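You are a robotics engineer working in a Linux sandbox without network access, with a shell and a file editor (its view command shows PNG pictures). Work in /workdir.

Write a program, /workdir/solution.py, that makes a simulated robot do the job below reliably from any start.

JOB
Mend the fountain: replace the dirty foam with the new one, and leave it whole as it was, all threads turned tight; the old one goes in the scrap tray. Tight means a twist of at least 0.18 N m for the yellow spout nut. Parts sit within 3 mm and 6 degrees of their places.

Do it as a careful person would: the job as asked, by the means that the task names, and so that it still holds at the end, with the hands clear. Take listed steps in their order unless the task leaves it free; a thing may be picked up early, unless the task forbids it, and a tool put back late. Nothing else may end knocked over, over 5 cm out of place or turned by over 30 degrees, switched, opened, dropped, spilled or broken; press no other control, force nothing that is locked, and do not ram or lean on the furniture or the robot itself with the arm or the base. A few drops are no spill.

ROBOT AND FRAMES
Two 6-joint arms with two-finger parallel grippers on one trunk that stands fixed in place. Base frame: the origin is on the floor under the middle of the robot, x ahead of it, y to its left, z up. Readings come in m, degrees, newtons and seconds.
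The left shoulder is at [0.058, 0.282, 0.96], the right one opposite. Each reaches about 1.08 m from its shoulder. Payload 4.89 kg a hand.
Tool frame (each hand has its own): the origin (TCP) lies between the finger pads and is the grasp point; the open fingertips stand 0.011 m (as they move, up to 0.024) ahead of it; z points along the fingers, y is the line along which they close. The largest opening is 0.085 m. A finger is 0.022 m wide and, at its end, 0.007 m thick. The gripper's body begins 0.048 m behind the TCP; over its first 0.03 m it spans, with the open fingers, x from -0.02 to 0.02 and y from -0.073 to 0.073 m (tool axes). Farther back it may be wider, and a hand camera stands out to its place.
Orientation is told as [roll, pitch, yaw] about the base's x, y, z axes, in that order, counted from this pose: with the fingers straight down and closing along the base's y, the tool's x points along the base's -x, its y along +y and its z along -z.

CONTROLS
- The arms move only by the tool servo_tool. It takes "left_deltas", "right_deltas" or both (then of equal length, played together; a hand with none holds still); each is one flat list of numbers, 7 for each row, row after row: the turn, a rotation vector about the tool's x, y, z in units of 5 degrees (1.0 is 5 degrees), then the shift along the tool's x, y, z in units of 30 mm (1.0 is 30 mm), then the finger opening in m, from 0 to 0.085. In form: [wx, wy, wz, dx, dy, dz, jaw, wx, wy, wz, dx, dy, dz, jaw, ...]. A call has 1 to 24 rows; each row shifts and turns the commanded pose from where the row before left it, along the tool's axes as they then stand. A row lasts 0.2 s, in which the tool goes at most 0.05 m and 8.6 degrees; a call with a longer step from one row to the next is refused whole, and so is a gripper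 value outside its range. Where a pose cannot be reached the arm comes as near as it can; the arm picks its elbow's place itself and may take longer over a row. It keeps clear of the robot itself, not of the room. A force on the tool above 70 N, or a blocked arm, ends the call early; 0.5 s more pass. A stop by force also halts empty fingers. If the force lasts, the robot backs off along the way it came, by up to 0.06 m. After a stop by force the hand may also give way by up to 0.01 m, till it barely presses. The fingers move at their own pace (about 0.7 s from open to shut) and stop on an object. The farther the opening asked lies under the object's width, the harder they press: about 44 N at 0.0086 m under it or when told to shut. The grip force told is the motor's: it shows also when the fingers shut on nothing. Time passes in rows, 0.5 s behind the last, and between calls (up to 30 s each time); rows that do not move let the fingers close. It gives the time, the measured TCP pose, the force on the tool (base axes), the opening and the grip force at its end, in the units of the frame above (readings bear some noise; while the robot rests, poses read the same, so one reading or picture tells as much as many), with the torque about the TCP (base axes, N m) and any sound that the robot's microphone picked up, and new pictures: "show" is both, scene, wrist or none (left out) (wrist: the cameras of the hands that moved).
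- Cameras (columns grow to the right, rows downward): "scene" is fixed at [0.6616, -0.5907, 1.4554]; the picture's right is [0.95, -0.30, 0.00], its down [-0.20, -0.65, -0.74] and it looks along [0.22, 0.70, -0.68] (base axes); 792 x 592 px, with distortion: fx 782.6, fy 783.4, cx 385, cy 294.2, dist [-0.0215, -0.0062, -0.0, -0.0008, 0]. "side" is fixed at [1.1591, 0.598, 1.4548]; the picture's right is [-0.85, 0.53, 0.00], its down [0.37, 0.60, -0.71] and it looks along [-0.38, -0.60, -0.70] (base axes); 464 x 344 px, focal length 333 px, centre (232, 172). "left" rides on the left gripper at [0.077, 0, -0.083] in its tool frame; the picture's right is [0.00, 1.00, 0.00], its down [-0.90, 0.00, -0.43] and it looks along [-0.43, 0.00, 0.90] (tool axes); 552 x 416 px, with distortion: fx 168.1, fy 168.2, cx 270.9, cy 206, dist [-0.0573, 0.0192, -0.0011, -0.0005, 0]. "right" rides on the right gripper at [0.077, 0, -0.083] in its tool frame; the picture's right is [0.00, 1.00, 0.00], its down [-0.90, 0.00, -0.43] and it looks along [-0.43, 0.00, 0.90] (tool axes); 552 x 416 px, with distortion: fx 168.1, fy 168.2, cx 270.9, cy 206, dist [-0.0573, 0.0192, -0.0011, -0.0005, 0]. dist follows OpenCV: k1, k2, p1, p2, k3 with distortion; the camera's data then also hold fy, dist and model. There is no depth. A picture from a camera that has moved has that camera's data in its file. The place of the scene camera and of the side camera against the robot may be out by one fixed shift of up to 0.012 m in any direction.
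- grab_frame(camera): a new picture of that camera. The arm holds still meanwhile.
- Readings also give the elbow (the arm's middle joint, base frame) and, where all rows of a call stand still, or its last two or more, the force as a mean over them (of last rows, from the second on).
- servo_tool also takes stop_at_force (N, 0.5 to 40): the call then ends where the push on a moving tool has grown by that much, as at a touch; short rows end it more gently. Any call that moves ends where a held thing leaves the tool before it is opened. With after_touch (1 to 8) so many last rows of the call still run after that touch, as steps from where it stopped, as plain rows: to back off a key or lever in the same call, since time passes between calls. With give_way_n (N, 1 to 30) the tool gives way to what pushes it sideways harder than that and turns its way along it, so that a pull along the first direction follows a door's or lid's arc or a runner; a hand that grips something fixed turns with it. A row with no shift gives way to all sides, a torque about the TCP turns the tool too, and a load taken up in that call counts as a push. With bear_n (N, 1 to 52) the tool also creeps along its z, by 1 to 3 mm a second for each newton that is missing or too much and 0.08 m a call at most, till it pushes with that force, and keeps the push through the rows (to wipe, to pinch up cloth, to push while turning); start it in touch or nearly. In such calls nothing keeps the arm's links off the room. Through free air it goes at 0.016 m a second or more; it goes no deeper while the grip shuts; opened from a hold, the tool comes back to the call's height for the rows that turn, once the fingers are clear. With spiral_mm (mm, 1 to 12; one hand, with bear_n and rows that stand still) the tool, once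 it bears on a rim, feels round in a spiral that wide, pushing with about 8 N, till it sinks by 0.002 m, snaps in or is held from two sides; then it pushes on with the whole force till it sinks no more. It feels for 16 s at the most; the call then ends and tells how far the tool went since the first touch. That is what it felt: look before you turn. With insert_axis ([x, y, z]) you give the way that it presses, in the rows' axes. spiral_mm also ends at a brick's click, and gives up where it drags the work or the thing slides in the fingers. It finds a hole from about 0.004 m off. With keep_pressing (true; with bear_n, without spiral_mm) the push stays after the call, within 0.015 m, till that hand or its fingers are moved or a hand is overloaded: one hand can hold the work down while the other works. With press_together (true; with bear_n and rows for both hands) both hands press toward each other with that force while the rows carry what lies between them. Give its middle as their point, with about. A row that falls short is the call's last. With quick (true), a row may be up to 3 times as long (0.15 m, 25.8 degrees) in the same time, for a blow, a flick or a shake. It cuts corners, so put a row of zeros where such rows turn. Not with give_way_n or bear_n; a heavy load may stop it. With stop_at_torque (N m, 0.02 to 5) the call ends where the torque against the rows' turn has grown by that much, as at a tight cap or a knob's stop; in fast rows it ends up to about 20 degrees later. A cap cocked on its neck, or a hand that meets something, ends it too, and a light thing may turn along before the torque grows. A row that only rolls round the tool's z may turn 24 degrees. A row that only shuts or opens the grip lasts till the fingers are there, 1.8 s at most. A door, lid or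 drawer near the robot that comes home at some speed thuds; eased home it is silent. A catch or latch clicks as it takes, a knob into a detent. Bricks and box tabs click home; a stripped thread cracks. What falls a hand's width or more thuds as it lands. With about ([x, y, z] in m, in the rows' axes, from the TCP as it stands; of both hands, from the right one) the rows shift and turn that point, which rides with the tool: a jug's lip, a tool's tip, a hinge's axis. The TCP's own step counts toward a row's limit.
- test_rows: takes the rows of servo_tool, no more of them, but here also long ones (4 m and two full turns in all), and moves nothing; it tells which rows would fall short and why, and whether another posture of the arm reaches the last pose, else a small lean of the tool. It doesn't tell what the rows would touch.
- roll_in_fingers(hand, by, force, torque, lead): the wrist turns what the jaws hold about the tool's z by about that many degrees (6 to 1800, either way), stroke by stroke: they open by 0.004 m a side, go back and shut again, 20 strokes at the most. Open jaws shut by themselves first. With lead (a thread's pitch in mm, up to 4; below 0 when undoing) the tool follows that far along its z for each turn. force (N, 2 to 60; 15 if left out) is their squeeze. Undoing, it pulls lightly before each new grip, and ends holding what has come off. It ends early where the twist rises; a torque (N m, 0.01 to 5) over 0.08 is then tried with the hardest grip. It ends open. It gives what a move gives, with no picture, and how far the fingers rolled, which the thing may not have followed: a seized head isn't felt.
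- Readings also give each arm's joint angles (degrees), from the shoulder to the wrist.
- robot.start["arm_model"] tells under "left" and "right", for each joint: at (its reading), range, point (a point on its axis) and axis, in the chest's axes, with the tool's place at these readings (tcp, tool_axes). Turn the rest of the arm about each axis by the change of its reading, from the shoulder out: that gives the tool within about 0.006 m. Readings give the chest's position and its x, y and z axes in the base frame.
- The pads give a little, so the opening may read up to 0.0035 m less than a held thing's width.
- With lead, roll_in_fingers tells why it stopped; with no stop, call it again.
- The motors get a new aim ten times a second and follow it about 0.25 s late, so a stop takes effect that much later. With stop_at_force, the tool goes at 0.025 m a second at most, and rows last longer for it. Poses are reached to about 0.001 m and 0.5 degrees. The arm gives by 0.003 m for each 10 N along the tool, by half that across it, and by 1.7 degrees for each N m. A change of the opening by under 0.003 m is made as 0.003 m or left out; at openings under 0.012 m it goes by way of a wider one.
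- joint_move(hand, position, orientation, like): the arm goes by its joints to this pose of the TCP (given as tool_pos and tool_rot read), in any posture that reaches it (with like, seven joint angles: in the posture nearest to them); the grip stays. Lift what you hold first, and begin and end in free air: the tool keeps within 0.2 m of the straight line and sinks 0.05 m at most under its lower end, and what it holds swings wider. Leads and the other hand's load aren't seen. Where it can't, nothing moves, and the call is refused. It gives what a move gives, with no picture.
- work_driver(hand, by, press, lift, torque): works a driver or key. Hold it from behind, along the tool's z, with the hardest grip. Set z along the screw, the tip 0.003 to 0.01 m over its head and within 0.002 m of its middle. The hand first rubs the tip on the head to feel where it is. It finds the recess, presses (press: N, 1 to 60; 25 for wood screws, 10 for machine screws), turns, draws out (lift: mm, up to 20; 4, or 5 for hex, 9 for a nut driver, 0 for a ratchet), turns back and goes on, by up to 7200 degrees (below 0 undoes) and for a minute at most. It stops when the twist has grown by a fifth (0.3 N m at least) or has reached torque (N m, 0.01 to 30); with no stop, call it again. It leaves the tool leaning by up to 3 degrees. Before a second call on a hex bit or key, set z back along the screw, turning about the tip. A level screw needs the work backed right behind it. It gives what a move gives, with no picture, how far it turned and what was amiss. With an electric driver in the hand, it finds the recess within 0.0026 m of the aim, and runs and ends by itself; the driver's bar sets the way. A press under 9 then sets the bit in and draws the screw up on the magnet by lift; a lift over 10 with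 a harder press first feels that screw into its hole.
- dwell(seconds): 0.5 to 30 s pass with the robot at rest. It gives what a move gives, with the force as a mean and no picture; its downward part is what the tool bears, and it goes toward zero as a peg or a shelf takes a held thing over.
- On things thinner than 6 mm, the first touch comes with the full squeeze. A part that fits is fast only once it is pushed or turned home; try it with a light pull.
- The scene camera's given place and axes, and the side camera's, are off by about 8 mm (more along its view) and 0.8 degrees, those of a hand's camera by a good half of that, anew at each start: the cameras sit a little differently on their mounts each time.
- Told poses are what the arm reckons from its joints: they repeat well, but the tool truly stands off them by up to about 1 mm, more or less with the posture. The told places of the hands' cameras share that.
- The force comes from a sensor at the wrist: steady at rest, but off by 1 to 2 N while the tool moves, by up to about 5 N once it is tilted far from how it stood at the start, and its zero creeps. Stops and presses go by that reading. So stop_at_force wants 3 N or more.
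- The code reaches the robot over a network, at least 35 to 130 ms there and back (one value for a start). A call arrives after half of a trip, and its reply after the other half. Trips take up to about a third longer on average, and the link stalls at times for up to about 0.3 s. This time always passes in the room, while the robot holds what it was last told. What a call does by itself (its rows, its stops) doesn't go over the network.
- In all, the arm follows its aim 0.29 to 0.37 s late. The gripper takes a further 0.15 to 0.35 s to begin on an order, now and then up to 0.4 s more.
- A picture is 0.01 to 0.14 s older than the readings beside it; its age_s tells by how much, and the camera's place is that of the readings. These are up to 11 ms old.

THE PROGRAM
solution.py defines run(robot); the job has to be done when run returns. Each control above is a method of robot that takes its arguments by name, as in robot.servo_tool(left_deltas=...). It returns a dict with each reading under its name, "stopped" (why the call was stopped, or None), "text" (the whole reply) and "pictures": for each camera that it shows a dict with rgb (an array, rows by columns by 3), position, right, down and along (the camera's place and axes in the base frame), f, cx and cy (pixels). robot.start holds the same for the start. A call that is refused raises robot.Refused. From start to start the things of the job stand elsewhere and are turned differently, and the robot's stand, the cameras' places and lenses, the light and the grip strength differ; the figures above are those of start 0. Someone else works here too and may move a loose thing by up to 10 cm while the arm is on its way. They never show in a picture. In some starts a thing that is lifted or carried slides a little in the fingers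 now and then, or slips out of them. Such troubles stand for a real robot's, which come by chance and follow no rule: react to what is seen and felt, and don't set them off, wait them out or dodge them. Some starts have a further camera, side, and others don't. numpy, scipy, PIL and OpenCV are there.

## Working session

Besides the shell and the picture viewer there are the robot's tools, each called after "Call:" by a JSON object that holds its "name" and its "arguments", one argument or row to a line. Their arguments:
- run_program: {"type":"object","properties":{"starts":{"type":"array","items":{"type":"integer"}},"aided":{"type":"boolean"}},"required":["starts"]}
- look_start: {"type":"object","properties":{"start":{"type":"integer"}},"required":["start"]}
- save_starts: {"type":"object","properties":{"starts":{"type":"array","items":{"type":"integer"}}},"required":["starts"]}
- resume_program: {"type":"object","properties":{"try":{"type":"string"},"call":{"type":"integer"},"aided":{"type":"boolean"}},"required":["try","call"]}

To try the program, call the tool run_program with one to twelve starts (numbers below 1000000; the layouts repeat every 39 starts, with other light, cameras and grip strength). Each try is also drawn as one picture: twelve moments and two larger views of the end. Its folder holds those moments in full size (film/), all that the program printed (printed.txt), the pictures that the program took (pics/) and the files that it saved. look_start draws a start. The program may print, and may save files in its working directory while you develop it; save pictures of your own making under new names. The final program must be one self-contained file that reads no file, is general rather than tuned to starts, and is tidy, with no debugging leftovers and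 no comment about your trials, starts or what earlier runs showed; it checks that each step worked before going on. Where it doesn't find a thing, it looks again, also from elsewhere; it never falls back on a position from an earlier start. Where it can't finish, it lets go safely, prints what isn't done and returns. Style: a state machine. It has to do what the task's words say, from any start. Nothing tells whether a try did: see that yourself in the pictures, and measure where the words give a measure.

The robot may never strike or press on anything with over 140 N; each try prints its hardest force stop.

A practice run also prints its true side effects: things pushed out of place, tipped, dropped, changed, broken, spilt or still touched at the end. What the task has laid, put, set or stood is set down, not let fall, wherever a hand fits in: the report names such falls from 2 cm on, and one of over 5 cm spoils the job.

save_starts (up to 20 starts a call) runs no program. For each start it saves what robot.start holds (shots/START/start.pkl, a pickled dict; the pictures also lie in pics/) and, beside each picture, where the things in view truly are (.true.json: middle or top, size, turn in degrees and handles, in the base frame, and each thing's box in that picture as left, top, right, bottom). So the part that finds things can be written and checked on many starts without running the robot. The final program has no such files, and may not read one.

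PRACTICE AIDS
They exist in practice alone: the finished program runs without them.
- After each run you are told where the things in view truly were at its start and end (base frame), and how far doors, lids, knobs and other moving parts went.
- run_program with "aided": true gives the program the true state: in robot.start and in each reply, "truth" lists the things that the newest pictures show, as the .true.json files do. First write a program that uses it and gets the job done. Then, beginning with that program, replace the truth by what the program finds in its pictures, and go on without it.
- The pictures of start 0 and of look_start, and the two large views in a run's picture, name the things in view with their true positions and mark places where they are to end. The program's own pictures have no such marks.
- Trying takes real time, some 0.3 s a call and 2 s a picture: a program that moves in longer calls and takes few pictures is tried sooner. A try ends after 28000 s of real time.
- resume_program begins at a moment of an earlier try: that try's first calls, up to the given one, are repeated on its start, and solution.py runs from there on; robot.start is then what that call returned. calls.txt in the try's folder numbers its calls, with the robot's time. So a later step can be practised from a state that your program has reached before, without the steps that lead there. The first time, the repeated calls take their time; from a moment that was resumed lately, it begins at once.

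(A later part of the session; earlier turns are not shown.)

```bash
cd /workdir && f=runs/012_start9/trace.txt; n=$(grep -n "STATE mount spout" $f | head -1 | cut -d: -f1); sed -n "$n,+78p" $f | cut -c1-150
```

```text
 532.8 #307 STATE mount spout nut left
 535.7 #308   . l at [896.4, 108.2, 893.0] yaw 150.2 F [-0.2, 1.8, 0.7] Tz 0.0 w 0.0304 34.9 
 537.1 #309   . l at [896.3, 110.1, 893.9] yaw 150.2 F [-0.1, 0.7, 0.3] Tz 0.01 w 0.0304 34.4 
 537.1 #310   look 62
 537.1 #310   hold spout nut slide [-0.6, -0.3, -0.0] err [0.3, -0.1, -0.1] tilt 0
 537.1 #310   locate bowl [895.4, 109.9, 740.1] err [0.4, -0.1, 0.1] tilt 0
 538.5 #311   . l at [896.0, 110.2, 894.0] yaw 150.2 F [-0.1, 0.9, 0.4] Tz 0.01 w 0.0304 35.0 
 539.8 #312   . l at [895.1, 110.6, 894.1] yaw 150.2 F [-0.1, 1.2, 0.4] Tz 0.01 w 0.0304 34.7 
 541.0 #313   . l at [895.1, 110.6, 893.9] yaw 150.2 F [0.0, 0.9, 0.3] Tz 0.01 w 0.0304 34.6 
 542.6 #314   . l at [895.0, 110.7, 876.2] yaw 150.2 F [0.0, 0.7, 0.2] Tz 0.03 w 0.0304 34.2 
 544.8 #315   . l at [895.5, 110.5, 865.6] yaw 150.2 F [0.4, 1.1, 0.3] Tz 0.01 w 0.0304 34.4 stopped in row 8 (left hand): the force on the tool chang
 544.8 #315 STATE screw spout nut left
 546.0 #316   . l at [895.5, 110.5, 865.6] yaw 150.2 F [-0.1, 1.3, 2.9] Tz 0.0 w 0.0304 34.0 
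 551.0 #317   . l at [895.5, 110.0, 865.1] yaw -11.4 F [4.1, -0.2, 2.0] Tz 0.04 w 0.0304 41.8 
 556.0 #318   . l at [895.4, 110.3, 864.5] yaw -173.3 F [-0.8, 0.8, 0.6] Tz 0.03 w 0.03 41.7 
 557.5 #319   . l at [895.4, 110.3, 864.5] yaw -173.3 F [-0.2, 1.3, 0.8] Tz -0.01 w 0.0461 0.1 
 558.7 #320   . l at [895.1, 110.8, 864.6] yaw -173.3 F [-0.4, 1.4, 0.9] Tz 0.0 w 0.0461 0.0 
 562.7 #321   . l at [894.8, 111.0, 864.9] yaw 150.6 F [-0.5, 1.4, 0.3] Tz 0.01 w 0.0461 0.0 
 564.8 #322   . l at [894.7, 110.6, 865.0] yaw 150.5 F [-0.1, 1.1, 0.4] Tz -0.04 w 0.03 42.2 
 569.2 #323   . l at [895.8, 110.0, 864.3] yaw -11.6 F [4.9, -1.0, 0.5] Tz 0.03 w 0.0295 41.7 
 574.5 #324   . l at [894.7, 110.0, 863.8] yaw -173.2 F [-1.3, 0.9, -1.7] Tz 0.03 w 0.0295 41.7 
 576.8 #325   . l at [894.7, 110.1, 864.6] yaw -173.7 F [0.1, 0.6, 0.4] Tz -0.01 w 0.0463 0.0 
 580.8 #326   . l at [894.7, 110.2, 865.1] yaw 150.5 F [-0.1, 0.7, 0.9] Tz 0.01 w 0.0463 0.1 
 582.2 #327   . l at [894.8, 110.4, 865.1] yaw 150.4 F [-0.3, 1.8, 0.9] Tz -0.02 w 0.0295 34.4 
 586.6 #328   . l at [895.4, 109.9, 864.7] yaw -11.7 F [4.0, -1.7, 0.6] Tz 0.04 w 0.0295 34.1 
 591.9 #329   . l at [895.0, 110.1, 864.2] yaw -173.4 F [-0.7, 1.1, -1.6] Tz 0.03 w 0.0295 34.1 
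 594.2 #330   . l at [894.9, 110.2, 864.9] yaw -173.4 F [-0.4, 0.8, 0.5] Tz 0.01 w 0.0468 0.2 
 598.2 #331   . l at [894.8, 110.4, 865.2] yaw 150.5 F [-0.4, 0.9, 0.6] Tz 0.0 w 0.0468 0.1 
 600.6 #332   . l at [895.1, 110.3, 865.1] yaw 150.5 F [0.0, 1.2, 0.6] Tz 0.02 w 0.0295 42.2 
 605.0 #333   . l at [895.4, 110.1, 864.4] yaw -11.4 F [-0.1, 1.0, 0.5] Tz 0.04 w 0.0295 42.5 
 610.3 #334   . l at [894.7, 110.1, 863.8] yaw -173.3 F [-0.9, 0.9, -1.3] Tz 0.03 w 0.0295 41.8 
 612.6 #335   . l at [895.2, 110.0, 865.0] yaw -173.3 F [-0.2, 0.9, 1.0] Tz 0.01 w 0.0463 0.0 
 616.6 #336   . l at [894.9, 110.2, 865.0] yaw 150.7 F [0.3, 1.3, 0.4] Tz 0.0 w 0.0463 0.1 
 618.2 #337   . l at [895.0, 110.3, 865.2] yaw 150.7 F [0.4, 1.8, 0.8] Tz 0.01 w 0.0295 34.5 
 622.6 #338   . l at [895.5, 110.1, 864.5] yaw -11.5 F [4.5, -1.3, 0.4] Tz 0.04 w 0.0295 34.6 
 627.9 #339   . l at [894.8, 109.9, 863.9] yaw -173.6 F [-1.0, 1.4, -1.4] Tz 0.03 w 0.0295 35.1 
 630.3 #340   . l at [894.6, 109.9, 864.8] yaw -173.6 F [-0.2, 1.4, 0.3] Tz 0.01 w 0.0468 0.0 
 634.3 #341   . l at [894.6, 110.2, 864.6] yaw 150.7 F [0.1, 1.5, 0.7] Tz 0.01 w 0.0468 0.0 
 635.8 #342   . l at [894.6, 110.2, 864.6] yaw 150.6 F [0.1, 1.8, 0.6] Tz 0.01 w 0.0295 34.7 
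 641.2 #343   . l at [895.3, 109.9, 863.7] yaw -11.5 F [3.2, -0.7, -0.9] Tz 0.0 w 0.0295 34.7 
 645.6 #344   . l at [894.7, 109.9, 863.3] yaw -173.4 F [0.0, 0.9, -4.4] Tz 0.05 w 0.0295 33.7 
 648.4 #345   . l at [894.7, 110.0, 862.5] yaw -173.4 F [-0.5, 1.4, 0.6] Tz 0.02 w 0.0456 0.1 
 652.3 #346   . l at [894.6, 110.4, 864.6] yaw 150.5 F [0.1, 1.0, 0.3] Tz 0.0 w 0.0456 0.0 
 653.7 #347   . l at [894.7, 110.4, 864.7] yaw 150.5 F [0.3, 1.6, 0.8] Tz 0.02 w 0.0295 34.1 
 658.8 #348   . l at [895.3, 110.1, 864.3] yaw -11.7 F [3.2, -0.7, 0.5] Tz 0.04 w 0.0295 42.6 
 661.2 #349   . l at [895.0, 109.9, 864.1] yaw -75.2 F [0.4, 0.5, 1.0] Tz -0.13 w 0.0295 42.2 stopped in row 9 (left hand): the torque grew by the amo
 662.1 #350   . l at [895.1, 109.9, 864.1] yaw -77.0 F [0.2, 1.5, 0.5] Tz -0.15 w 0.0295 42.1 stopped in row 2 (left hand): the torque grew by the amo
 663.1 #351   . l at [895.0, 109.9, 864.1] yaw -78.3 F [-0.7, 1.4, 1.0] Tz -0.17 w 0.0295 42.6 stopped in row 2 (left hand): the torque grew by the am
 664.0 #352   . l at [895.0, 109.9, 864.0] yaw -80.2 F [1.4, 1.5, 0.3] Tz -0.18 w 0.0295 42.0 stopped in row 2 (left hand): the torque grew by the amo
 665.0 #353   . l at [895.0, 109.9, 864.0] yaw -80.7 F [0.4, 1.8, 0.7] Tz -0.19 w 0.0295 42.6 stopped in row 2 (left hand): the torque grew by the amo
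 665.9 #354   . l at [895.0, 109.9, 864.0] yaw -82.1 F [0.8, 1.3, 0.4] Tz -0.21 w 0.0295 42.6 stopped in row 2 (left hand): the torque grew by the amo
 666.9 #355   . l at [894.9, 109.9, 864.0] yaw -82.9 F [0.5, 0.4, 0.5] Tz -0.22 w 0.0293 42.2 stopped in row 2 (left hand): the torque grew by the amo
 667.8 #356   . l at [894.9, 109.9, 864.0] yaw -84.6 F [-1.2, 1.7, 1.9] Tz -0.25 w 0.0295 42.3 stopped in row 2 (left hand): the torque grew by the am
 668.8 #357   . l at [894.9, 109.9, 864.0] yaw -85.1 F [0.1, 2.0, 0.5] Tz -0.26 w 0.0295 42.3 stopped in row 2 (left hand): the torque grew by the amo
 669.7 #358   . l at [894.9, 109.9, 864.0] yaw -86.0 F [0.2, 2.5, 1.5] Tz -0.28 w 0.0295 42.4 stopped in row 2 (left hand): the torque grew by the amo
 670.6 #359   . l at [894.9, 109.8, 864.0] yaw -87.8 F [-1.0, 1.9, 1.6] Tz -0.29 w 0.0295 42.4 stopped in row 2 (left hand): the torque grew by the am
 671.6 #360   . l at [895.0, 109.8, 864.0] yaw -88.3 F [-0.6, 1.9, 0.9] Tz -0.31 w 0.0295 42.3 stopped in row 2 (left hand): the torque grew by the am
 672.5 #361   . l at [895.0, 109.8, 864.0] yaw -89.2 F [0.6, 1.0, 0.6] Tz -0.33 w 0.0295 42.5 stopped in row 2 (left hand): the torque grew by the amo
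 673.4 #362   . l at [895.0, 109.7, 864.0] yaw -91.0 F [0.2, 1.3, 0.5] Tz -0.38 w 0.0295 42.5 stopped in row 2 (left hand): the torque grew by the amo
 674.4 #363   . l at [895.0, 109.7, 864.0] yaw -91.6 F [-0.2, 1.0, 0.4] Tz -0.4 w 0.0295 42.6 stopped in row 2 (left hand): the torque grew by the amo
 675.3 #364   . l at [894.9, 109.7, 863.9] yaw -93.2 F [0.6, 1.9, 0.7] Tz -0.44 w 0.0295 42.2 stopped in row 2 (left hand): the torque grew by the amo
 676.3 #365   . l at [894.8, 109.6, 864.0] yaw -93.9 F [0.0, 1.2, 0.8] Tz -0.46 w 0.0295 42.7 stopped in row 2 (left hand): the torque grew by the amo
 677.2 #366   . l at [894.7, 109.7, 864.0] yaw -95.9 F [-0.7, 1.3, 0.5] Tz -0.5 w 0.0295 43.1 stopped in row 2 (left hand): the torque grew by the amo
 678.2 #367   . l at [894.7, 109.5, 863.9] yaw -97.7 F [0.7, 1.0, 0.6] Tz -0.5 w 0.0295 43.0 stopped in row 2 (left hand): the torque grew by the amou
 679.2 #368   . l at [894.7, 109.5, 863.9] yaw -98.6 F [0.2, 0.9, 0.5] Tz -0.52 w 0.0295 42.6 stopped in row 2 (left hand): the torque grew by the amo
 680.2 #369   . l at [894.6, 109.5, 863.9] yaw -100.3 F [-0.2, 1.4, 0.1] Tz -0.55 w 0.0295 42.6 stopped in row 2 (left hand): the torque grew by the a
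 681.1 #370   . l at [894.6, 109.4, 863.8] yaw -102.3 F [0.3, 0.8, 0.7] Tz -0.52 w 0.0295 42.9 stopped in row 2 (left hand): the torque grew by the am
 682.1 #371   . l at [894.4, 109.5, 863.7] yaw -104.5 F [0.0, 1.5, 0.7] Tz -0.49 w 0.0295 42.4 stopped in row 2 (left hand): the torque grew by the am
 683.1 #372   . l at [894.6, 109.4, 863.7] yaw -105.3 F [0.4, 0.9, 0.5] Tz -0.52 w 0.0295 43.0 stopped in row 2 (left hand): the torque grew by the am
 684.0 #373   . l at [894.2, 109.6, 863.6] yaw -107.1 F [-1.2, 2.1, 0.4] Tz -0.52 w 0.0295 42.6 stopped in row 2 (left hand): the torque grew by the a
 685.0 #374   . l at [894.0, 109.6, 863.4] yaw -109.2 F [-0.7, 2.2, 0.5] Tz -0.49 w 0.0295 42.7 stopped in row 2 (left hand): the torque grew by the a
 686.0 #375   . l at [894.0, 109.6, 863.4] yaw -109.7 F [0.2, 1.4, 0.0] Tz -0.52 w 0.0295 42.5 stopped in row 2 (left hand): the torque grew by the am
 686.9 #376   . l at [894.0, 109.5, 863.3] yaw -111.7 F [0.4, 1.5, 0.9] Tz -0.53 w 0.0295 42.3 stopped in row 2 (left hand): the torque grew by the am
 687.9 #377   . l at [894.0, 109.4, 863.2] yaw -113.4 F [0.7, 1.0, 0.6] Tz -0.51 w 0.0295 42.9 stopped in row 2 (left hand): the torque grew by the am
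 688.9 #378   . l at [894.1, 109.5, 863.2] yaw -114.3 F [-0.2, 1.3, 0.8] Tz -0.54 w 0.0295 42.5 stopped in row 2 (left hand): the torque grew by the a
 689.9 #379   . l at [894.1, 109.4, 863.1] yaw -116.0 F [0.1, 1.3, 0.8] Tz -0.53 w 0.0295 43.1 stopped in row 2 (left hand): the torque grew by the am
 690.8 #380   . l at [894.1, 109.3, 863.0] yaw -118.2 F [0.5, 1.4, 0.4] Tz -0.52 w 0.0295 42.4 stopped in row 2 (left hand): the torque grew by the am
 691.8 #381   . l at [894.1, 109.3, 863.0] yaw -119.3 F [0.0, 0.9, 0.5] Tz -0.57 w 0.0295 42.5 stopped in row 3 (left hand): the torque grew by the am
 692.8 #382   . l at [894.1, 109.3, 862.9] yaw -121.2 F [0.2, 2.0, 1.0] Tz -0.57 w 0.0295 42.9 stopped in row 3 (left hand): the torque grew by the am
```

```bash
cd /workdir && cat build.sh && cat dev/p/1_head.py && cat dev/p/3_arm.py
```

```text
#!/bin/bash
cd /workdir; cat dev/p/[1-9]_*.py > dev/final.py
if [ "$1" = final ]; then cp dev/final.py solution.py; else cat dev/final.py dev/debug.py > solution.py; fi
python -c "import ast;ast.parse(open('solution.py').read())" && wc -l solution.py
"""Replace the foam of a dog fountain.

One arm unscrews the spout nut, lifts the parts off the fountain's pipe and sets
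them on free spots of the table; then it threads them back over the new foam and
tightens the nut. The other arm helps where the first does not reach. Everything
is found with the hand cameras. `Job` is the state machine: each state is a
method that returns the next one.
"""
import copy
import math
from dataclasses import dataclass

import cv2
import numpy as np
from scipy.spatial.transform import Rotation

# ------------------------------------------------------------------- the things

UP = np.array([0.0, 0.0, 1.0])
TABLE = 0.74        # height of the table's top
PIPE_TOP = 0.132    # this and the other heights count from the table
SHOULDER = 0.117    # where the pipe narrows to its threaded stud
THREAD = 0.008      # how far the nut travels on its thread
PITCH = 0.0013
TIGHT = 0.30        # N m; well over the twist asked, well under what turns the bowl
LEAN = 32.0         # degrees; keeps the palm off the pipe and the camera over it


@dataclass(frozen=True)
class Thing:
    """A thing of the job. A place is always that of the middle of its foot."""
    name: str
    colour: str
    rims: tuple                 # (radius, height) of the circles that make its outline
    height: float
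    shade: tuple = (-9.0, 9.0)  # its log brightness against the table's
    seat: float = 0.0           # height of its foot in the whole fountain
    grasp: float = 0.0          # height of the grip over its foot
    width: float = 0.0          # its width there
    lean: float = LEAN          # of the hand that takes it
    soft: bool = False

    @property
    def radius(self):
        return max(self.rims)[0]


FOAM_RIMS = ((0.0219, 0.0), (0.0219, 0.028))
BOWL = Thing("bowl", "teal", ((0.077, 0.0), (0.0898, 0.0537)), 0.055)
TRAY = Thing("scrap tray", "grey", ((0.055, 0.02),), 0.02)
OLD_FOAM = Thing("dirty foam", "brown", FOAM_RIMS, 0.028,
                 seat=0.030, grasp=0.021, width=0.044, soft=True)
NEW_FOAM = Thing("new foam", "blue", FOAM_RIMS, 0.028,
                 seat=0.030, grasp=0.021, width=0.044, soft=True)
CAGE = Thing("cage", "grey", ((0.0277, 0.0), (0.0277, 0.035)), 0.035, shade=(-0.15, 9.0),
             seat=0.030, grasp=0.025, width=0.055)
CARTRIDGE = Thing("cartridge", "grey", ((0.0259, 0.0), (0.0259, 0.022)), 0.022,
                  shade=(-9.0, -0.15), seat=0.065, grasp=0.021, width=0.051)
DISH = Thing("dish", "grey", ((0.058, 0.0142),), 0.030, shade=(-0.15, 9.0),
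             seat=0.087, grasp=0.030, width=0.030)
NUT = Thing("spout nut", "yellow", ((0.0151, 0.0), (0.0151, 0.0162), (0.0048, 0.030)), 0.030,
            seat=0.117, grasp=0.0185, width=0.030, lean=0.0)
WORN = [OLD_FOAM, CAGE, CARTRIDGE, DISH, NUT]
MENDED = [NEW_FOAM, CAGE, CARTRIDGE, DISH, NUT]


class Setback(Exception):
    """A step did not work as planned; the job takes stock and goes on."""


def gap(a, b):
    """Level distance between two points."""
    return math.hypot(a[0] - b[0], a[1] - b[1])


def heading(degrees):
    """Level unit vector of that azimuth."""
    return np.array([math.cos(math.radians(degrees)), math.sin(math.radians(degrees)), 0.0])


# ------------------------------------------------------------------------- arms

FINGERS_DOWN = np.diag([-1.0, 1.0, -1.0])
CARRY = TABLE + PIPE_TOP + 0.022    # height at which a part's foot clears everything
MAX_STRETCH = 0.80                  # from the shoulder to the wrist
MAX_ROLL = 162.0                    # of the last joint; a full stroke is nine flats of the nut


def tool_axes(yaw, lean):
    """A positive lean takes the wrist towards the azimuth `yaw` and the camera over the fingers."""
    return Rotation.from_euler("ZY", [yaw, lean], degrees=True).as_matrix() @ FINGERS_DOWN


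def grasp_point(part):
    """The foot of a well held part, in the tool frame."""
    return tool_axes(0, part.lean).T @ (-part.grasp * UP) + 0.008 * UP


class Arm:
    """One arm. Its moves are given for `point`, a point that rides with the tool."""

    def __init__(self, robot, side):
        self.robot, self.side = robot, side
        self.sign = 1 if side == "left" else -1
        self.base = np.add(robot.start["chest position"], [0.06, 0.42 * self.sign, 0.0])
        self.mount = np.zeros(6)
        self.point = np.zeros(3)
        self.load = None
        self.jaw = 0.085
        self.yaw = 0.0
        self.read(robot.start)
        self.sync()

    def read(self, reply):
        self.pos = np.array(reply[self.side + "_tool_pos"])
        self.angles = reply[self.side + "_tool_rot"]
        self.rot = Rotation.from_euler("xyz", self.angles, degrees=True).as_matrix() @ FINGERS_DOWN
        self.width = reply[self.side + "_width"]
        self.squeeze = reply[self.side + "_finger_force"]
        self.lift_force = reply[self.side + "_wrist_force"][2]
        self.twist = reply[self.side + "_ft_torque"][2]
        self.stopped = reply["stopped"]

    def sync(self):
        """Take the measured pose for the commanded one."""
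        self.aim, self.axes = self.pos.copy(), self.rot
        self.yaw += (self.angles[2] - self.yaw + 180) % 360 - 180
        self.lean = self.angles[1]

    @property
    def place(self):
        """Where `point` is."""
        return self.pos + self.rot @ self.point

    @property
    def goal(self):
        """Where `point` was told to be."""
        return self.aim + self.axes @ self.point

    def posture(self, pos, axes):
        """For a TCP pose: the arm's stretch, its azimuth and the wrist's joints."""
        along = axes[:, 2]
        wrist = pos - 0.242 * along
        out = wrist - self.base
        azimuth = math.degrees(math.atan2(out[1], out[0])
                               + self.sign * math.asin(0.134 / max(gap(wrist, self.base), 0.134)))
        across = heading(azimuth + 90)
        link = np.cross(along, across)
        bend = wrist - 0.1 * link / np.linalg.norm(link)
        stretch = math.hypot((bend - self.base) @ heading(azimuth), bend[2] - self.base[2])
        return stretch, azimuth, [wrist] + [bend + self.sign * d * across for d in (0, 0.065, 0.13)]

    def azimuth(self, place):
        """The yaw at which the last joint is in the middle of its range over a place."""
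        return self.posture(place, FINGERS_DOWN)[1]

    def body(self, pos, axes, opening):
        """Spheres (x, y, z, radius) that cover the hand and the wrist."""
        tip, half = fingertip(opening), opening / 2
        spheres = [(0, 0, -0.08, 0.034), (0, 0, -0.13, 0.045), (0, 0, -0.18, 0.045),
                   (0.082, 0, -0.092, 0.022), (-0.045, 0, -0.09, 0.02), (-0.045, 0, -0.12, 0.02)]
        for s in (-1, 1):
            spheres += [(0, s * (half + 0.002), tip - 0.008, 0.011),
                        (0, s * (half + 0.018), tip - 0.045, 0.016), (0, s * 0.055, -0.07, 0.022)]
        return np.array([[*(pos + axes @ sphere[:3]), sphere[3]] for sphere in spheres]
                        + [[*joint, 0.06] for joint in self.posture(pos, axes)[2]])

    def send(self, poses, **options):
        rows, aim, axes = [], self.aim, self.axes
        for pos, rot in poses:
            turn = np.degrees(Rotation.from_matrix(axes.T @ rot).as_rotvec()) / 5
            rows += np.round([*turn, *(axes.T @ (pos - aim) / 0.03), self.jaw], 6).tolist()
            aim, axes = pos, rot
        self.read(self.robot.servo_tool(**{self.side + "_deltas": rows}, **options))
        self.aim, self.axes = aim, axes

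    def move(self, place=None, yaw=None, lean=None, step=0.035, turn=8.0, **stop):
        """Move `point` in a straight line. Returns False if the given stop ended the move."""
        start = np.array([*self.goal, self.yaw, self.lean])
        end = np.array([*(self.goal if place is None else place),
                        self.yaw if yaw is None else yaw, self.lean if lean is None else lean])
        change = np.abs(end - start)
        if change[[0, 1, 4]].max() > 1e-6 or np.abs(self.point[:2]).max() > 1e-6:
            turn = min(turn, 8.0)   # only a pure roll may be quicker
        count = math.ceil(max(np.linalg.norm(change[:3]) / step, math.hypot(*change[3:]) / turn, 1))
        path = list(np.linspace(start, end, count + 1)) + ([] if stop else [end])
        if np.allclose(self.axes, tool_axes(self.yaw, self.lean)):
            del path[0]
        poses = [(p[:3] - tool_axes(*p[3:]) @ self.point, tool_axes(*p[3:])) for p in path]
        for first in range(0, len(poses), 24):
            self.send(poses[first:first + 24], **stop)
            self.yaw, self.lean = path[first:first + 24][-1][3:]
            if not self.stopped:
                continue
            if not stop or "left the tool" in self.stopped:
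                self.sync()
                raise Setback(f"the {self.side} arm stopped: {self.stopped}")
            self.aim = np.array([*self.aim[:2], self.pos[2]])
            if "stop_at_torque" in stop:
                self.yaw += (self.angles[2] - self.yaw + 180) % 360 - 180
                self.axes = tool_axes(self.yaw, self.lean)
            return False
        return True

    def go(self, place, yaw=None, lean=None):
        """Move through free air and make good what the arm is off by."""
        yaw, lean = self.yaw if yaw is None else yaw, self.lean if lean is None else lean
        self.move(place, yaw, lean)
        askew = Rotation.from_matrix(self.rot.T @ self.axes).magnitude()
        if np.linalg.norm(self.place - place) > 0.0005 or askew > math.radians(0.4):
            self.sync()
            self.move(place, yaw, lean)
        if np.linalg.norm(self.place - place) > 0.005:
            self.sync()
            raise Setback(f"the {self.side} arm falls short")

    def rise(self):
        if self.goal[2] < CARRY - 0.002:
            self.move([*self.goal[:2], CARRY], step=0.02)

    def hover(self, place, yaw=None, lean=None):
        """Go over a place, above all that stands on the table."""
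        self.rise()
        if yaw is not None and abs(yaw - self.yaw) > 200 and max(self.lean, lean or 0) > 5:
            # A leaning wrist would swing out of reach: turn it upright, nearer to the shoulder.
            out = self.goal - self.base
            near = self.base + out * min(1.0, 0.7 / gap(self.goal, self.base))
            leaning = self.lean
            self.move([*near[:2], CARRY + 0.05], lean=0.0)
            self.move(yaw=yaw)
            lean = leaning if lean is None else lean
        self.go(np.array([*place[:2], max(place[2], CARRY)]), yaw, lean)

    def feel(self, height, gently=False):
        """Go straight up or down to a height. Returns False if something is in the way."""
        return self.move([*self.goal[:2], height], step=0.002 if gently else 0.005,
                         stop_at_force=3.5 if gently else 5.0)

    def grip(self, opening):
        self.jaw = opening
        self.send([(self.aim, self.axes)])
        if self.stopped:
            self.sync()

    def look(self):
        picture = self.robot.grab_frame(camera=self.side)["pictures"][self.side]
        return View(picture, self.pos, self.rot, self.width, self.mount)

    def rest(self):
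        """Draw the empty hand back, out of the other's way."""
        self.rise()
        self.point = np.zeros(3)
        self.move([0.45, 0.5 * self.sign, 1.05], 0.0, 0.0)
```

```bash
cd /workdir && cat dev/p/4_job.py
```

```text
# ---------------------------------------------------------------------- the job

SURVEY_POSTS = [(0.78, 0.2, 1.08), (0.72, 0.36, 1.08), (0.70, 0.14, 1.15), (0.84, 0.3, 1.12)]
MIDDLE = np.array([0.85, 0.1, TABLE])
NUDGES = ([np.zeros(3)] + [0.001 * heading(a) for a in range(0, 360, 60)]
          + [0.002 * heading(a) for a in range(20, 380, 45)])
MAX_SETBACKS = 25


class Job:
    """The state machine, and what it knows of the table."""

    def __init__(self, robot):
        self.robot = robot
        self.arms = [Arm(robot, "left"), Arm(robot, "right")]
        self.main = self.arm = self.arms[0]
        self.far_views = {}
        self.map = None
        self.places = {}            # of the bowl, the tray and the parts that are off the pipe
        self.stack = list(WORN)     # the parts on the pipe, from the bottom up
        self.part = None            # the part being worked on
        self.take_anew = False      # whether the part in hand has to be set down and taken again
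        self.scrapped = False
        self.tight = True

    def run(self):
        state, setbacks = self.survey, 0
        while state:
            try:
                state = state()
            except (Setback, self.robot.Refused) as setback:
                print(f"{state.__name__}: {setback}")
                setbacks += 1
                if state == self.give_up:
                    return
                state = self.take_stock if setbacks < MAX_SETBACKS else self.give_up

    # States

    def survey(self):
        """Find the fountain, the new foam and the tray, from as many posts as it takes."""
        self.far_views = {arm: [] for arm in self.arms}
        for x, y, z in SURVEY_POSTS:
            for arm in self.arms:
                arm.rise()
                arm.point = np.zeros(3)
                arm.move([x, y * arm.sign, z], 0.0, 0.0)
            for arm in self.arms:
                self.far_views[arm].append(arm.look())
            views = sum(self.far_views.values(), [])
            self.places = {thing: locate(views, thing, MIDDLE, 0.5)
                           for thing in (BOWL, NEW_FOAM, TRAY)}
            missing = [thing.name for thing, place in self.places.items() if place is None]
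            if not missing:
                return self.calibrate
        print("Not found:", ", ".join(missing))
        return self.give_up

    def calibrate(self):
        """Look at the fountain from several sides, to learn its axis and the cameras' mounts."""
        top = self.places[BOWL] + 0.18 * UP
        self.main = arm = self.arm = min(self.arms, key=lambda a: a.posture(top, FINGERS_DOWN)[0])
        self.helper.rest()
        arm.point = grasp_point(NUT)
        middle = arm.azimuth(top)
        views = []
        for roll, lean in ((155, LEAN), (MAX_ROLL, 0), (0, 0), (-MAX_ROLL, 0)):
            arm.hover(self.places[BOWL] + 0.16 * UP * (lean > 0), middle + roll * arm.sign, lean)
            views.append(arm.look())
            if len(views) == 1:
                self.find_again(views[0], BOWL)
        place, mount, match = fit_fountain(views, self.places[BOWL], arm.mount, (0.01, 0.01, 0.001))
        if match < 0.6:
            raise Setback("the pictures of the fountain do not agree")
        self.places[BOWL], arm.mount = place, mount
        _, mount, match = fit_fountain(self.far_views[self.helper], place, self.helper.mount, [1e-4] * 3)
        if match > 0.6:
            self.helper.mount = mount
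        for each in self.arms:
            views += self.far_views[each]
        for view in views[:4] + self.far_views[arm]:
            view.set_mount(arm.mount)
        self.map = TableMap(views, self.places)
        return self.decide

    def decide(self):
        """Choose the next part: strip down to the dirty foam, scrap it, build up again."""
        if self.stack != MENDED[:len(self.stack)]:
            self.part = self.stack[-1]
            return self.unscrew if self.part is NUT else self.pick
        if not self.scrapped:
            self.part = OLD_FOAM
            return self.pick
        if self.stack != MENDED:
            self.part = MENDED[len(self.stack)]
            return self.pick
        self.part = NUT
        return self.finish if self.tight else self.screw

    def unscrew(self):
        """Turn the nut, stroke by stroke, until it lifts off."""
        arm = self.use(self.main)
        middle = arm.azimuth(self.places[BOWL])
        self.approach(middle - MAX_ROLL)
        self.tight = False
        for _ in range(16):
            self.close_fingers()
            turned = arm.goal + UP * PITCH * MAX_ROLL / 180
            arm.move(turned, middle + MAX_ROLL, turn=22)
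            before = arm.lift_force
            if arm.feel(turned[2] + 0.004, gently=True) and before - arm.lift_force < 2.5:
                return self.lift
            arm.move(turned)
            self.roll_back(middle - MAX_ROLL)
        raise Setback("the nut does not come off")

    def pick(self):
        """Take the part with the arm that suits it."""
        part = self.part
        if part in self.stack:
            able = [self.main]
        else:
            able = [arm for arm in (self.main, self.helper)
                    if self.best_yaw(arm, self.places[part]) is not None]
        if not able:
            raise Setback(f"no hand can get at the {part.name}")
        if part is OLD_FOAM:
            able.sort(key=lambda arm: self.best_yaw(arm, self.places[TRAY]) is None)
        self.use(able[0])
        self.approach()
        self.close_fingers()
        return self.lift

    def lift(self):
        """Lift the gripped part clear and see how it sits in the fingers."""
        arm, part = self.arm, self.part
        arm.load = part
        if part in self.stack:
            self.stack.remove(part)
            if not arm.move([*arm.goal[:2], CARRY], step=0.005, stop_at_force=12):
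                raise Setback(f"the {part.name} sticks on the pipe")
        arm.rise()
        self.check_hold(arm.look())
        return self.deliver

    def deliver(self):
        """Choose where the part in hand goes."""
        if self.part is OLD_FOAM:
            reached = self.best_yaw(self.arm, self.places[TRAY]) is not None
            return self.scrap if reached and not self.take_anew else self.park
        due = self.scrapped and self.stack + [self.part] == MENDED[:len(self.stack) + 1]
        return self.mount if due and self.arm is self.main and not self.take_anew else self.park

    def park(self):
        """Stand the part on a free spot where the arm that needs it next can take it."""
        arm, part = self.arm, self.part
        if part is OLD_FOAM:
            near = self.places[TRAY]
            taker = min(self.arms, key=lambda a: a.posture(near, FINGERS_DOWN)[0])
        else:
            near = self.places[BOWL] + [-0.05, 0.2 * self.main.sign, 0.0]
            taker = self.main
        spot = self.free_spot(near, (arm, taker))
        self.set_down(spot)
        self.find_again(arm.look(), part)
        return self.decide

    def scrap(self):
        """Stand the dirty foam in the middle of the tray."""
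        arm = self.arm
        yaw = self.best_yaw(arm, self.places[TRAY])
        self.watch(TRAY, yaw, aside=0.11)
        if self.take_anew or self.best_yaw(arm, self.places[TRAY]) is None:
            return self.deliver
        self.set_down(self.places[TRAY] + 0.004 * UP)
        self.check_scrapped(arm.look())
        return self.decide

    def mount(self):
        """Thread the part onto the pipe and lower it to its seat."""
        arm, part = self.arm, self.part
        if part is NUT:
            yaw = arm.azimuth(self.places[BOWL]) + MAX_ROLL
        else:
            yaw = self.fountain_yaw()
        self.watch(BOWL, yaw, aside=0.12 if part is DISH else 0.0)
        if self.take_anew:
            return self.deliver
        seat = self.seat(part) + UP * (THREAD if part is NUT else 0.0)
        arm.hover(seat)
        if not self.thread_on(seat):
            self.take_anew = True
            raise Setback(f"the {part.name} does not go down the pipe")
        self.stack.append(part)
        self.places.pop(part, None)
        if part is NUT:
            return self.screw
        self.let_go()
        self.check_seated(arm.look(), 0.003)
        arm.rise()
        return self.decide

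    def screw(self):
        """Run the nut down its thread, then turn it in small steps until it is tight."""
        arm = self.use(self.main)
        middle = arm.azimuth(self.places[BOWL])
        if not arm.load:
            self.approach(middle + MAX_ROLL)
            self.close_fingers()
        arm.load = None
        floor = self.seat(NUT)[2]
        slack_twist, twist = arm.twist, 0.0
        arm.move([*arm.goal[:2], max(arm.goal[2] - 0.001, floor)])
        for _ in range(80):
            left = arm.yaw - (middle - MAX_ROLL)
            if left < 2:
                self.roll_back(middle + MAX_ROLL)
                slack_twist = arm.twist
                self.close_fingers()
            elif twist < 0.1:
                by = min(left, MAX_ROLL)
                arm.move([*arm.goal[:2], max(arm.goal[2] - PITCH * by / 360, floor)],
                         arm.yaw - by, turn=9, stop_at_torque=0.13)
            else:
                arm.move(yaw=arm.yaw - 4)
            twist = arm.twist - slack_twist
            if twist > TIGHT:
                break
        self.let_go()
        place, match = measure(arm.look(), NUT, self.seat(NUT), (1e-4, 1e-4, 0.01))
        arm.rise()
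        if twist <= TIGHT or match < 0.5 or place[2] > floor + 0.002:
            print("screw: the nut has not run home")
            return self.unscrew
        self.tight = True
        return self.decide

    def finish(self):
        self.arm.rest()
        print("The fountain is whole and tight, and the dirty foam is in the tray.")

    def take_stock(self):
        """After a setback: get the hand clear, and find out where the part is."""
        arm = self.arm
        if self.map is None:
            return self.survey
        if arm.load and self.grips():
            arm.rise()
            try:
                self.check_hold(arm.look())
            except Setback:
                self.take_anew = True
            return self.deliver
        self.let_go()
        arm.rise()
        return self.search

    def search(self):
        """Look for the part on the pipe and on the table, from one post after another."""
        part = self.part
        if part in self.stack:
            self.stack.remove(part)
        last = self.arm.place
        posts = [(self.arm, last), (self.main, self.places[BOWL])]
        posts += [(arm, np.array([x, y * arm.sign, z - 0.08]))
                  for x, y, z in SURVEY_POSTS for arm in (self.main, self.helper)]
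        for arm, post in posts:
            self.use(arm).jaw = 0.085
            arm.hover(post)
            view = arm.look()
            for thing in (BOWL, TRAY):
                place = locate([view], thing, self.places[thing], 0.15)
                if place is not None and gap(place, self.places[thing]) > 0.01:
                    self.places[thing] = place
            if locate([view], part, self.seat(part), 0.005) is not None:
                self.stack.append(part)
                return self.decide
            place = locate([view], part, MIDDLE, 0.5)
            if place is not None:
                self.places[part] = place
                self.scrapped |= part is OLD_FOAM and gap(place, self.places[TRAY]) < 0.035
                return self.decide
        print(f"search: the {part.name} is nowhere to be seen")
        return self.give_up

    def give_up(self):
        """Say what is left undone, put down what is held and draw back."""
        undone = [f"the {part.name} is not in place" for part in MENDED if part not in self.stack]
        undone += ["the dirty foam is not in the tray"] * (not self.scrapped)
        undone += ["the spout nut is not tight"] * (not self.tight)
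        print("Not done:", "; ".join(undone))
        if self.arm.load and self.grips():
            self.take_anew = True
            self.set_down(self.free_spot(self.arm.place, [self.arm]))
        self.let_go()
        self.arm.rest()

    # Steps that the states share

    @property
    def helper(self):
        return self.arms[self.arms[0] is self.main]

    def use(self, arm):
        if arm is not self.arm:
            self.arm.rest()
            self.arm = arm
        return arm

    def seat(self, part):
        return self.places[BOWL] + UP * part.seat

    def find_again(self, view, thing):
        """Update a thing's place from a picture; returns how far that has changed."""
        before = self.places[thing]
        place = locate([view], thing, before, 0.13)
        if place is None:
            raise Setback(f"the {thing.name} is not where it was")
        self.places[thing] = place
        return gap(place, before)

    def watch(self, thing, yaw, aside=0.0):
        """Hover at a thing, `aside` short of it, until a picture shows it where it is thought."""
        arm = self.arm
        for _ in range(4):
            arm.hover(self.places[thing] + aside * heading(yaw), yaw, self.part.lean)
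            view = arm.look()
            if arm.load:
                view = view.without(self.check_hold(view))
            if self.find_again(view, thing) < 0.012:
                return view
        raise Setback(f"the {thing.name} does not stay in place")

    def approach(self, yaw=None):
        """Bring the open fingers round the part."""
        arm, part = self.arm, self.part
        arm.rise()
        arm.point = grasp_point(part)
        arm.jaw = part.width + 0.022
        self.take_anew = False
        if part in self.stack:
            view = self.watch(BOWL, self.fountain_yaw() if yaw is None else yaw)
            place = self.seat(part)
            seen = locate([view], part, place, 0.005)
            if seen is None:
                raise Setback(f"the {part.name} is not on the pipe")
            if part is NUT and not self.tight:
                place = measure(view, NUT, place, (1e-4, 1e-4, 0.01))[0]
            arm.hover(place)
        else:
            before = self.places[part]
            self.watch(part, self.best_yaw(arm, before))
            if gap(before, self.places[part]) > 0.02:
                raise Setback(f"the {part.name} has been moved")
            arm.move(self.places[part] + 0.045 * UP)
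            if self.find_again(arm.look(), part) > 0.008:
                raise Setback(f"the {part.name} has been moved")
            place = self.places[part]
            arm.go(place + 0.04 * UP)
        if not arm.feel(place[2]):
            raise Setback(f"something is in the way to the {part.name}")

    def close_fingers(self):
        arm, part = self.arm, self.part
        arm.grip(part.width - (0.007 if part.soft else 0.009))
        if not self.grips() or arm.width > part.width + 0.004:
            raise Setback(f"the fingers have missed the {part.name}")

    def grips(self):
        """Whether there is something between the fingers."""
        return self.arm.squeeze > 0.6 if self.part.soft else self.arm.width > self.arm.jaw + 0.003

    def let_go(self):
        arm = self.arm
        arm.load = None
        if self.part:
            arm.grip(max(arm.jaw, self.part.width + (0.012 if self.part.soft else 0.016)))

    def roll_back(self, yaw):
        """Let go of the nut and roll the open hand round its axis for the next stroke."""
        arm = self.arm
        axis = arm.goal
        self.let_go()
        arm.point = np.array([0.0, 0.0, arm.point[2]])
        if gap(arm.goal, axis) > 1e-6:
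            arm.move(axis)
        arm.move(yaw=yaw, turn=23)

    def check_hold(self, view):
        """Measure where the part sits in the fingers; returns points that cover it."""
        arm, part = self.arm, self.part
        points = outline(part)
        if part.soft:
            across = arm.rot[:, 1]
            points -= np.outer(points @ across, across) * (1 - arm.width / part.width)
        place, match = measure(view, part, arm.place, (0.01, 0.01, 0.01), points)
        if match < 0.5:
            raise Setback(f"the {part.name} is not in the fingers as it was")
        if abs(place[2] - arm.place[2]) < 0.002:
            place, _ = measure(view, part, [*place[:2], arm.place[2]], points=points)
        arm.point = arm.rot.T @ (place - arm.pos)
        self.take_anew |= np.linalg.norm(arm.point - grasp_point(part)) > 0.005
        return place + points

    def set_down(self, spot):
        """Lower the part until it stands on the spot, let go and rise."""
        arm, part = self.arm, self.part
        arm.hover(spot, self.best_yaw(arm, spot))
        if not self.take_anew:
            self.check_hold(arm.look())
        arm.move(spot + UP * (0.07 if self.take_anew else 0.04))
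        if arm.feel(spot[2] + 0.006):
            arm.feel(spot[2] - (0.001 if part.soft else 0.004), gently=True)
        self.let_go()
        self.places[part] = np.array([*spot[:2], self.places[BOWL][2]])
        arm.rise()

    def thread_on(self, seat):
        """Lower the part along the pipe, feeling round where it catches; True once it is down."""
        arm, part = self.arm, self.part
        table = self.places[BOWL][2]
        bore = part.height - 0.003 if part is CAGE else 0.0
        for nudge in NUDGES:
            arm.move([*(seat + nudge)[:2], arm.goal[2]])
            stages = [(table + PIPE_TOP + 0.004 - bore, False), (table + SHOULDER - 0.005 - bore, True),
                      (seat[2] + 0.005, False), (seat[2] - (0.0005 if part.soft else 0.003), True)]
            for height, gently in stages:
                height = max(height, stages[-1][0])
                if height < arm.goal[2] - 1e-4 and not arm.feel(height, gently):
                    break
            if arm.place[2] < seat[2] + 0.0025:
                return True
            arm.move(arm.goal + 0.0025 * UP)
        return False

    def check_seated(self, view, tolerance):
        seat = self.seat(self.part)
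        place, match = measure(view, self.part, seat, (0.01, 0.01, 0.01))
        if match < 0.35 or np.linalg.norm(place - seat) > tolerance + 0.002:
            raise Setback(f"the {self.part.name} is not on its seat")

    def check_scrapped(self, view):
        self.scrapped = locate([view], OLD_FOAM, self.places[TRAY] + 0.004 * UP, 0.035) is not None
        if not self.scrapped:
            raise Setback("the dirty foam is not in the tray")

    # Planning

    def fountain_yaw(self):
        return self.main.azimuth(self.places[BOWL]) + 155 * self.main.sign

    def obstacles(self, place):
        """Upright cylinders (x, y, radius, top) that the hand has to keep off at a place."""
        cylinders = [(*at[:2], thing.radius * (1.35 if thing is TRAY else 1), TABLE + thing.height)
                     for thing, at in self.places.items()
                     if thing is not self.part and not (thing is TRAY and gap(at, place) < 0.04)]
        axis = self.places[BOWL][:2]
        cylinders.append((*axis, 0.006, TABLE + PIPE_TOP))
        cylinders += [(*axis, part.radius, TABLE + part.seat + part.height) for part in self.stack]
        return np.array(cylinders)

    def best_yaw(self, arm, place, margin=0.0):
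        """The yaw in which the arm best gets at the part at a place; None if there is none."""
        part = self.part
        cylinders = self.obstacles(place)
        walls = self.map.walls
        best, best_room = None, -1.0
        for roll in (155, 140, 125, 110, 95, 80, -155, -140, -125, -110, -95, -80):
            yaw = arm.azimuth(place) + roll * arm.sign
            axes = tool_axes(yaw, part.lean)
            low = place - axes @ grasp_point(part)
            high = low + UP * (CARRY - place[2])
            stretch, azimuth, _ = max((arm.posture(pos, axes) for pos in (low, high)),
                                      key=lambda posture: posture[0])
            if stretch > MAX_STRETCH - margin or abs(yaw - azimuth) > MAX_ROLL + 5:
                continue
            x, y, z, radius = arm.body(low, axes, part.width + 0.022).T[:, :, None]
            beside = np.hypot(x - cylinders[:, 0], y - cylinders[:, 1]) - cylinders[:, 2]
            room = (np.hypot(np.maximum(beside, 0), np.maximum(z - cylinders[:, 3], 0)) - radius).min()
            if room < margin:
                continue
            room = min(room, (np.hypot(x - walls[:, 0], y - walls[:, 1]) - radius).min(initial=0.012))
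            if room > best_room + 0.002:
                best, best_room = yaw, room
        return best

    def free_spot(self, near, arms):
        """The bare spot nearest to `near` at which all these arms can handle the part."""
        part = self.part
        for elbow_room in (0.04, 0.02, 0.005):
            own = max(part.radius, 0.045) + elbow_room
            spots = self.map.spots(own)
            for x, y, radius, _ in self.obstacles(np.zeros(3)):
                spots = spots[np.hypot(spots[:, 0] - x, spots[:, 1] - y) > radius + own]
            for spot in sorted(spots, key=lambda spot: gap(spot, near))[:600]:
                if all(self.best_yaw(arm, spot, margin=elbow_room / 4) is not None for arm in arms):
                    return np.array([*spot[:2], self.places[BOWL][2]])
        raise Setback(f"there is no room for the {part.name}")


def run(robot):
    Job(robot).run()
```

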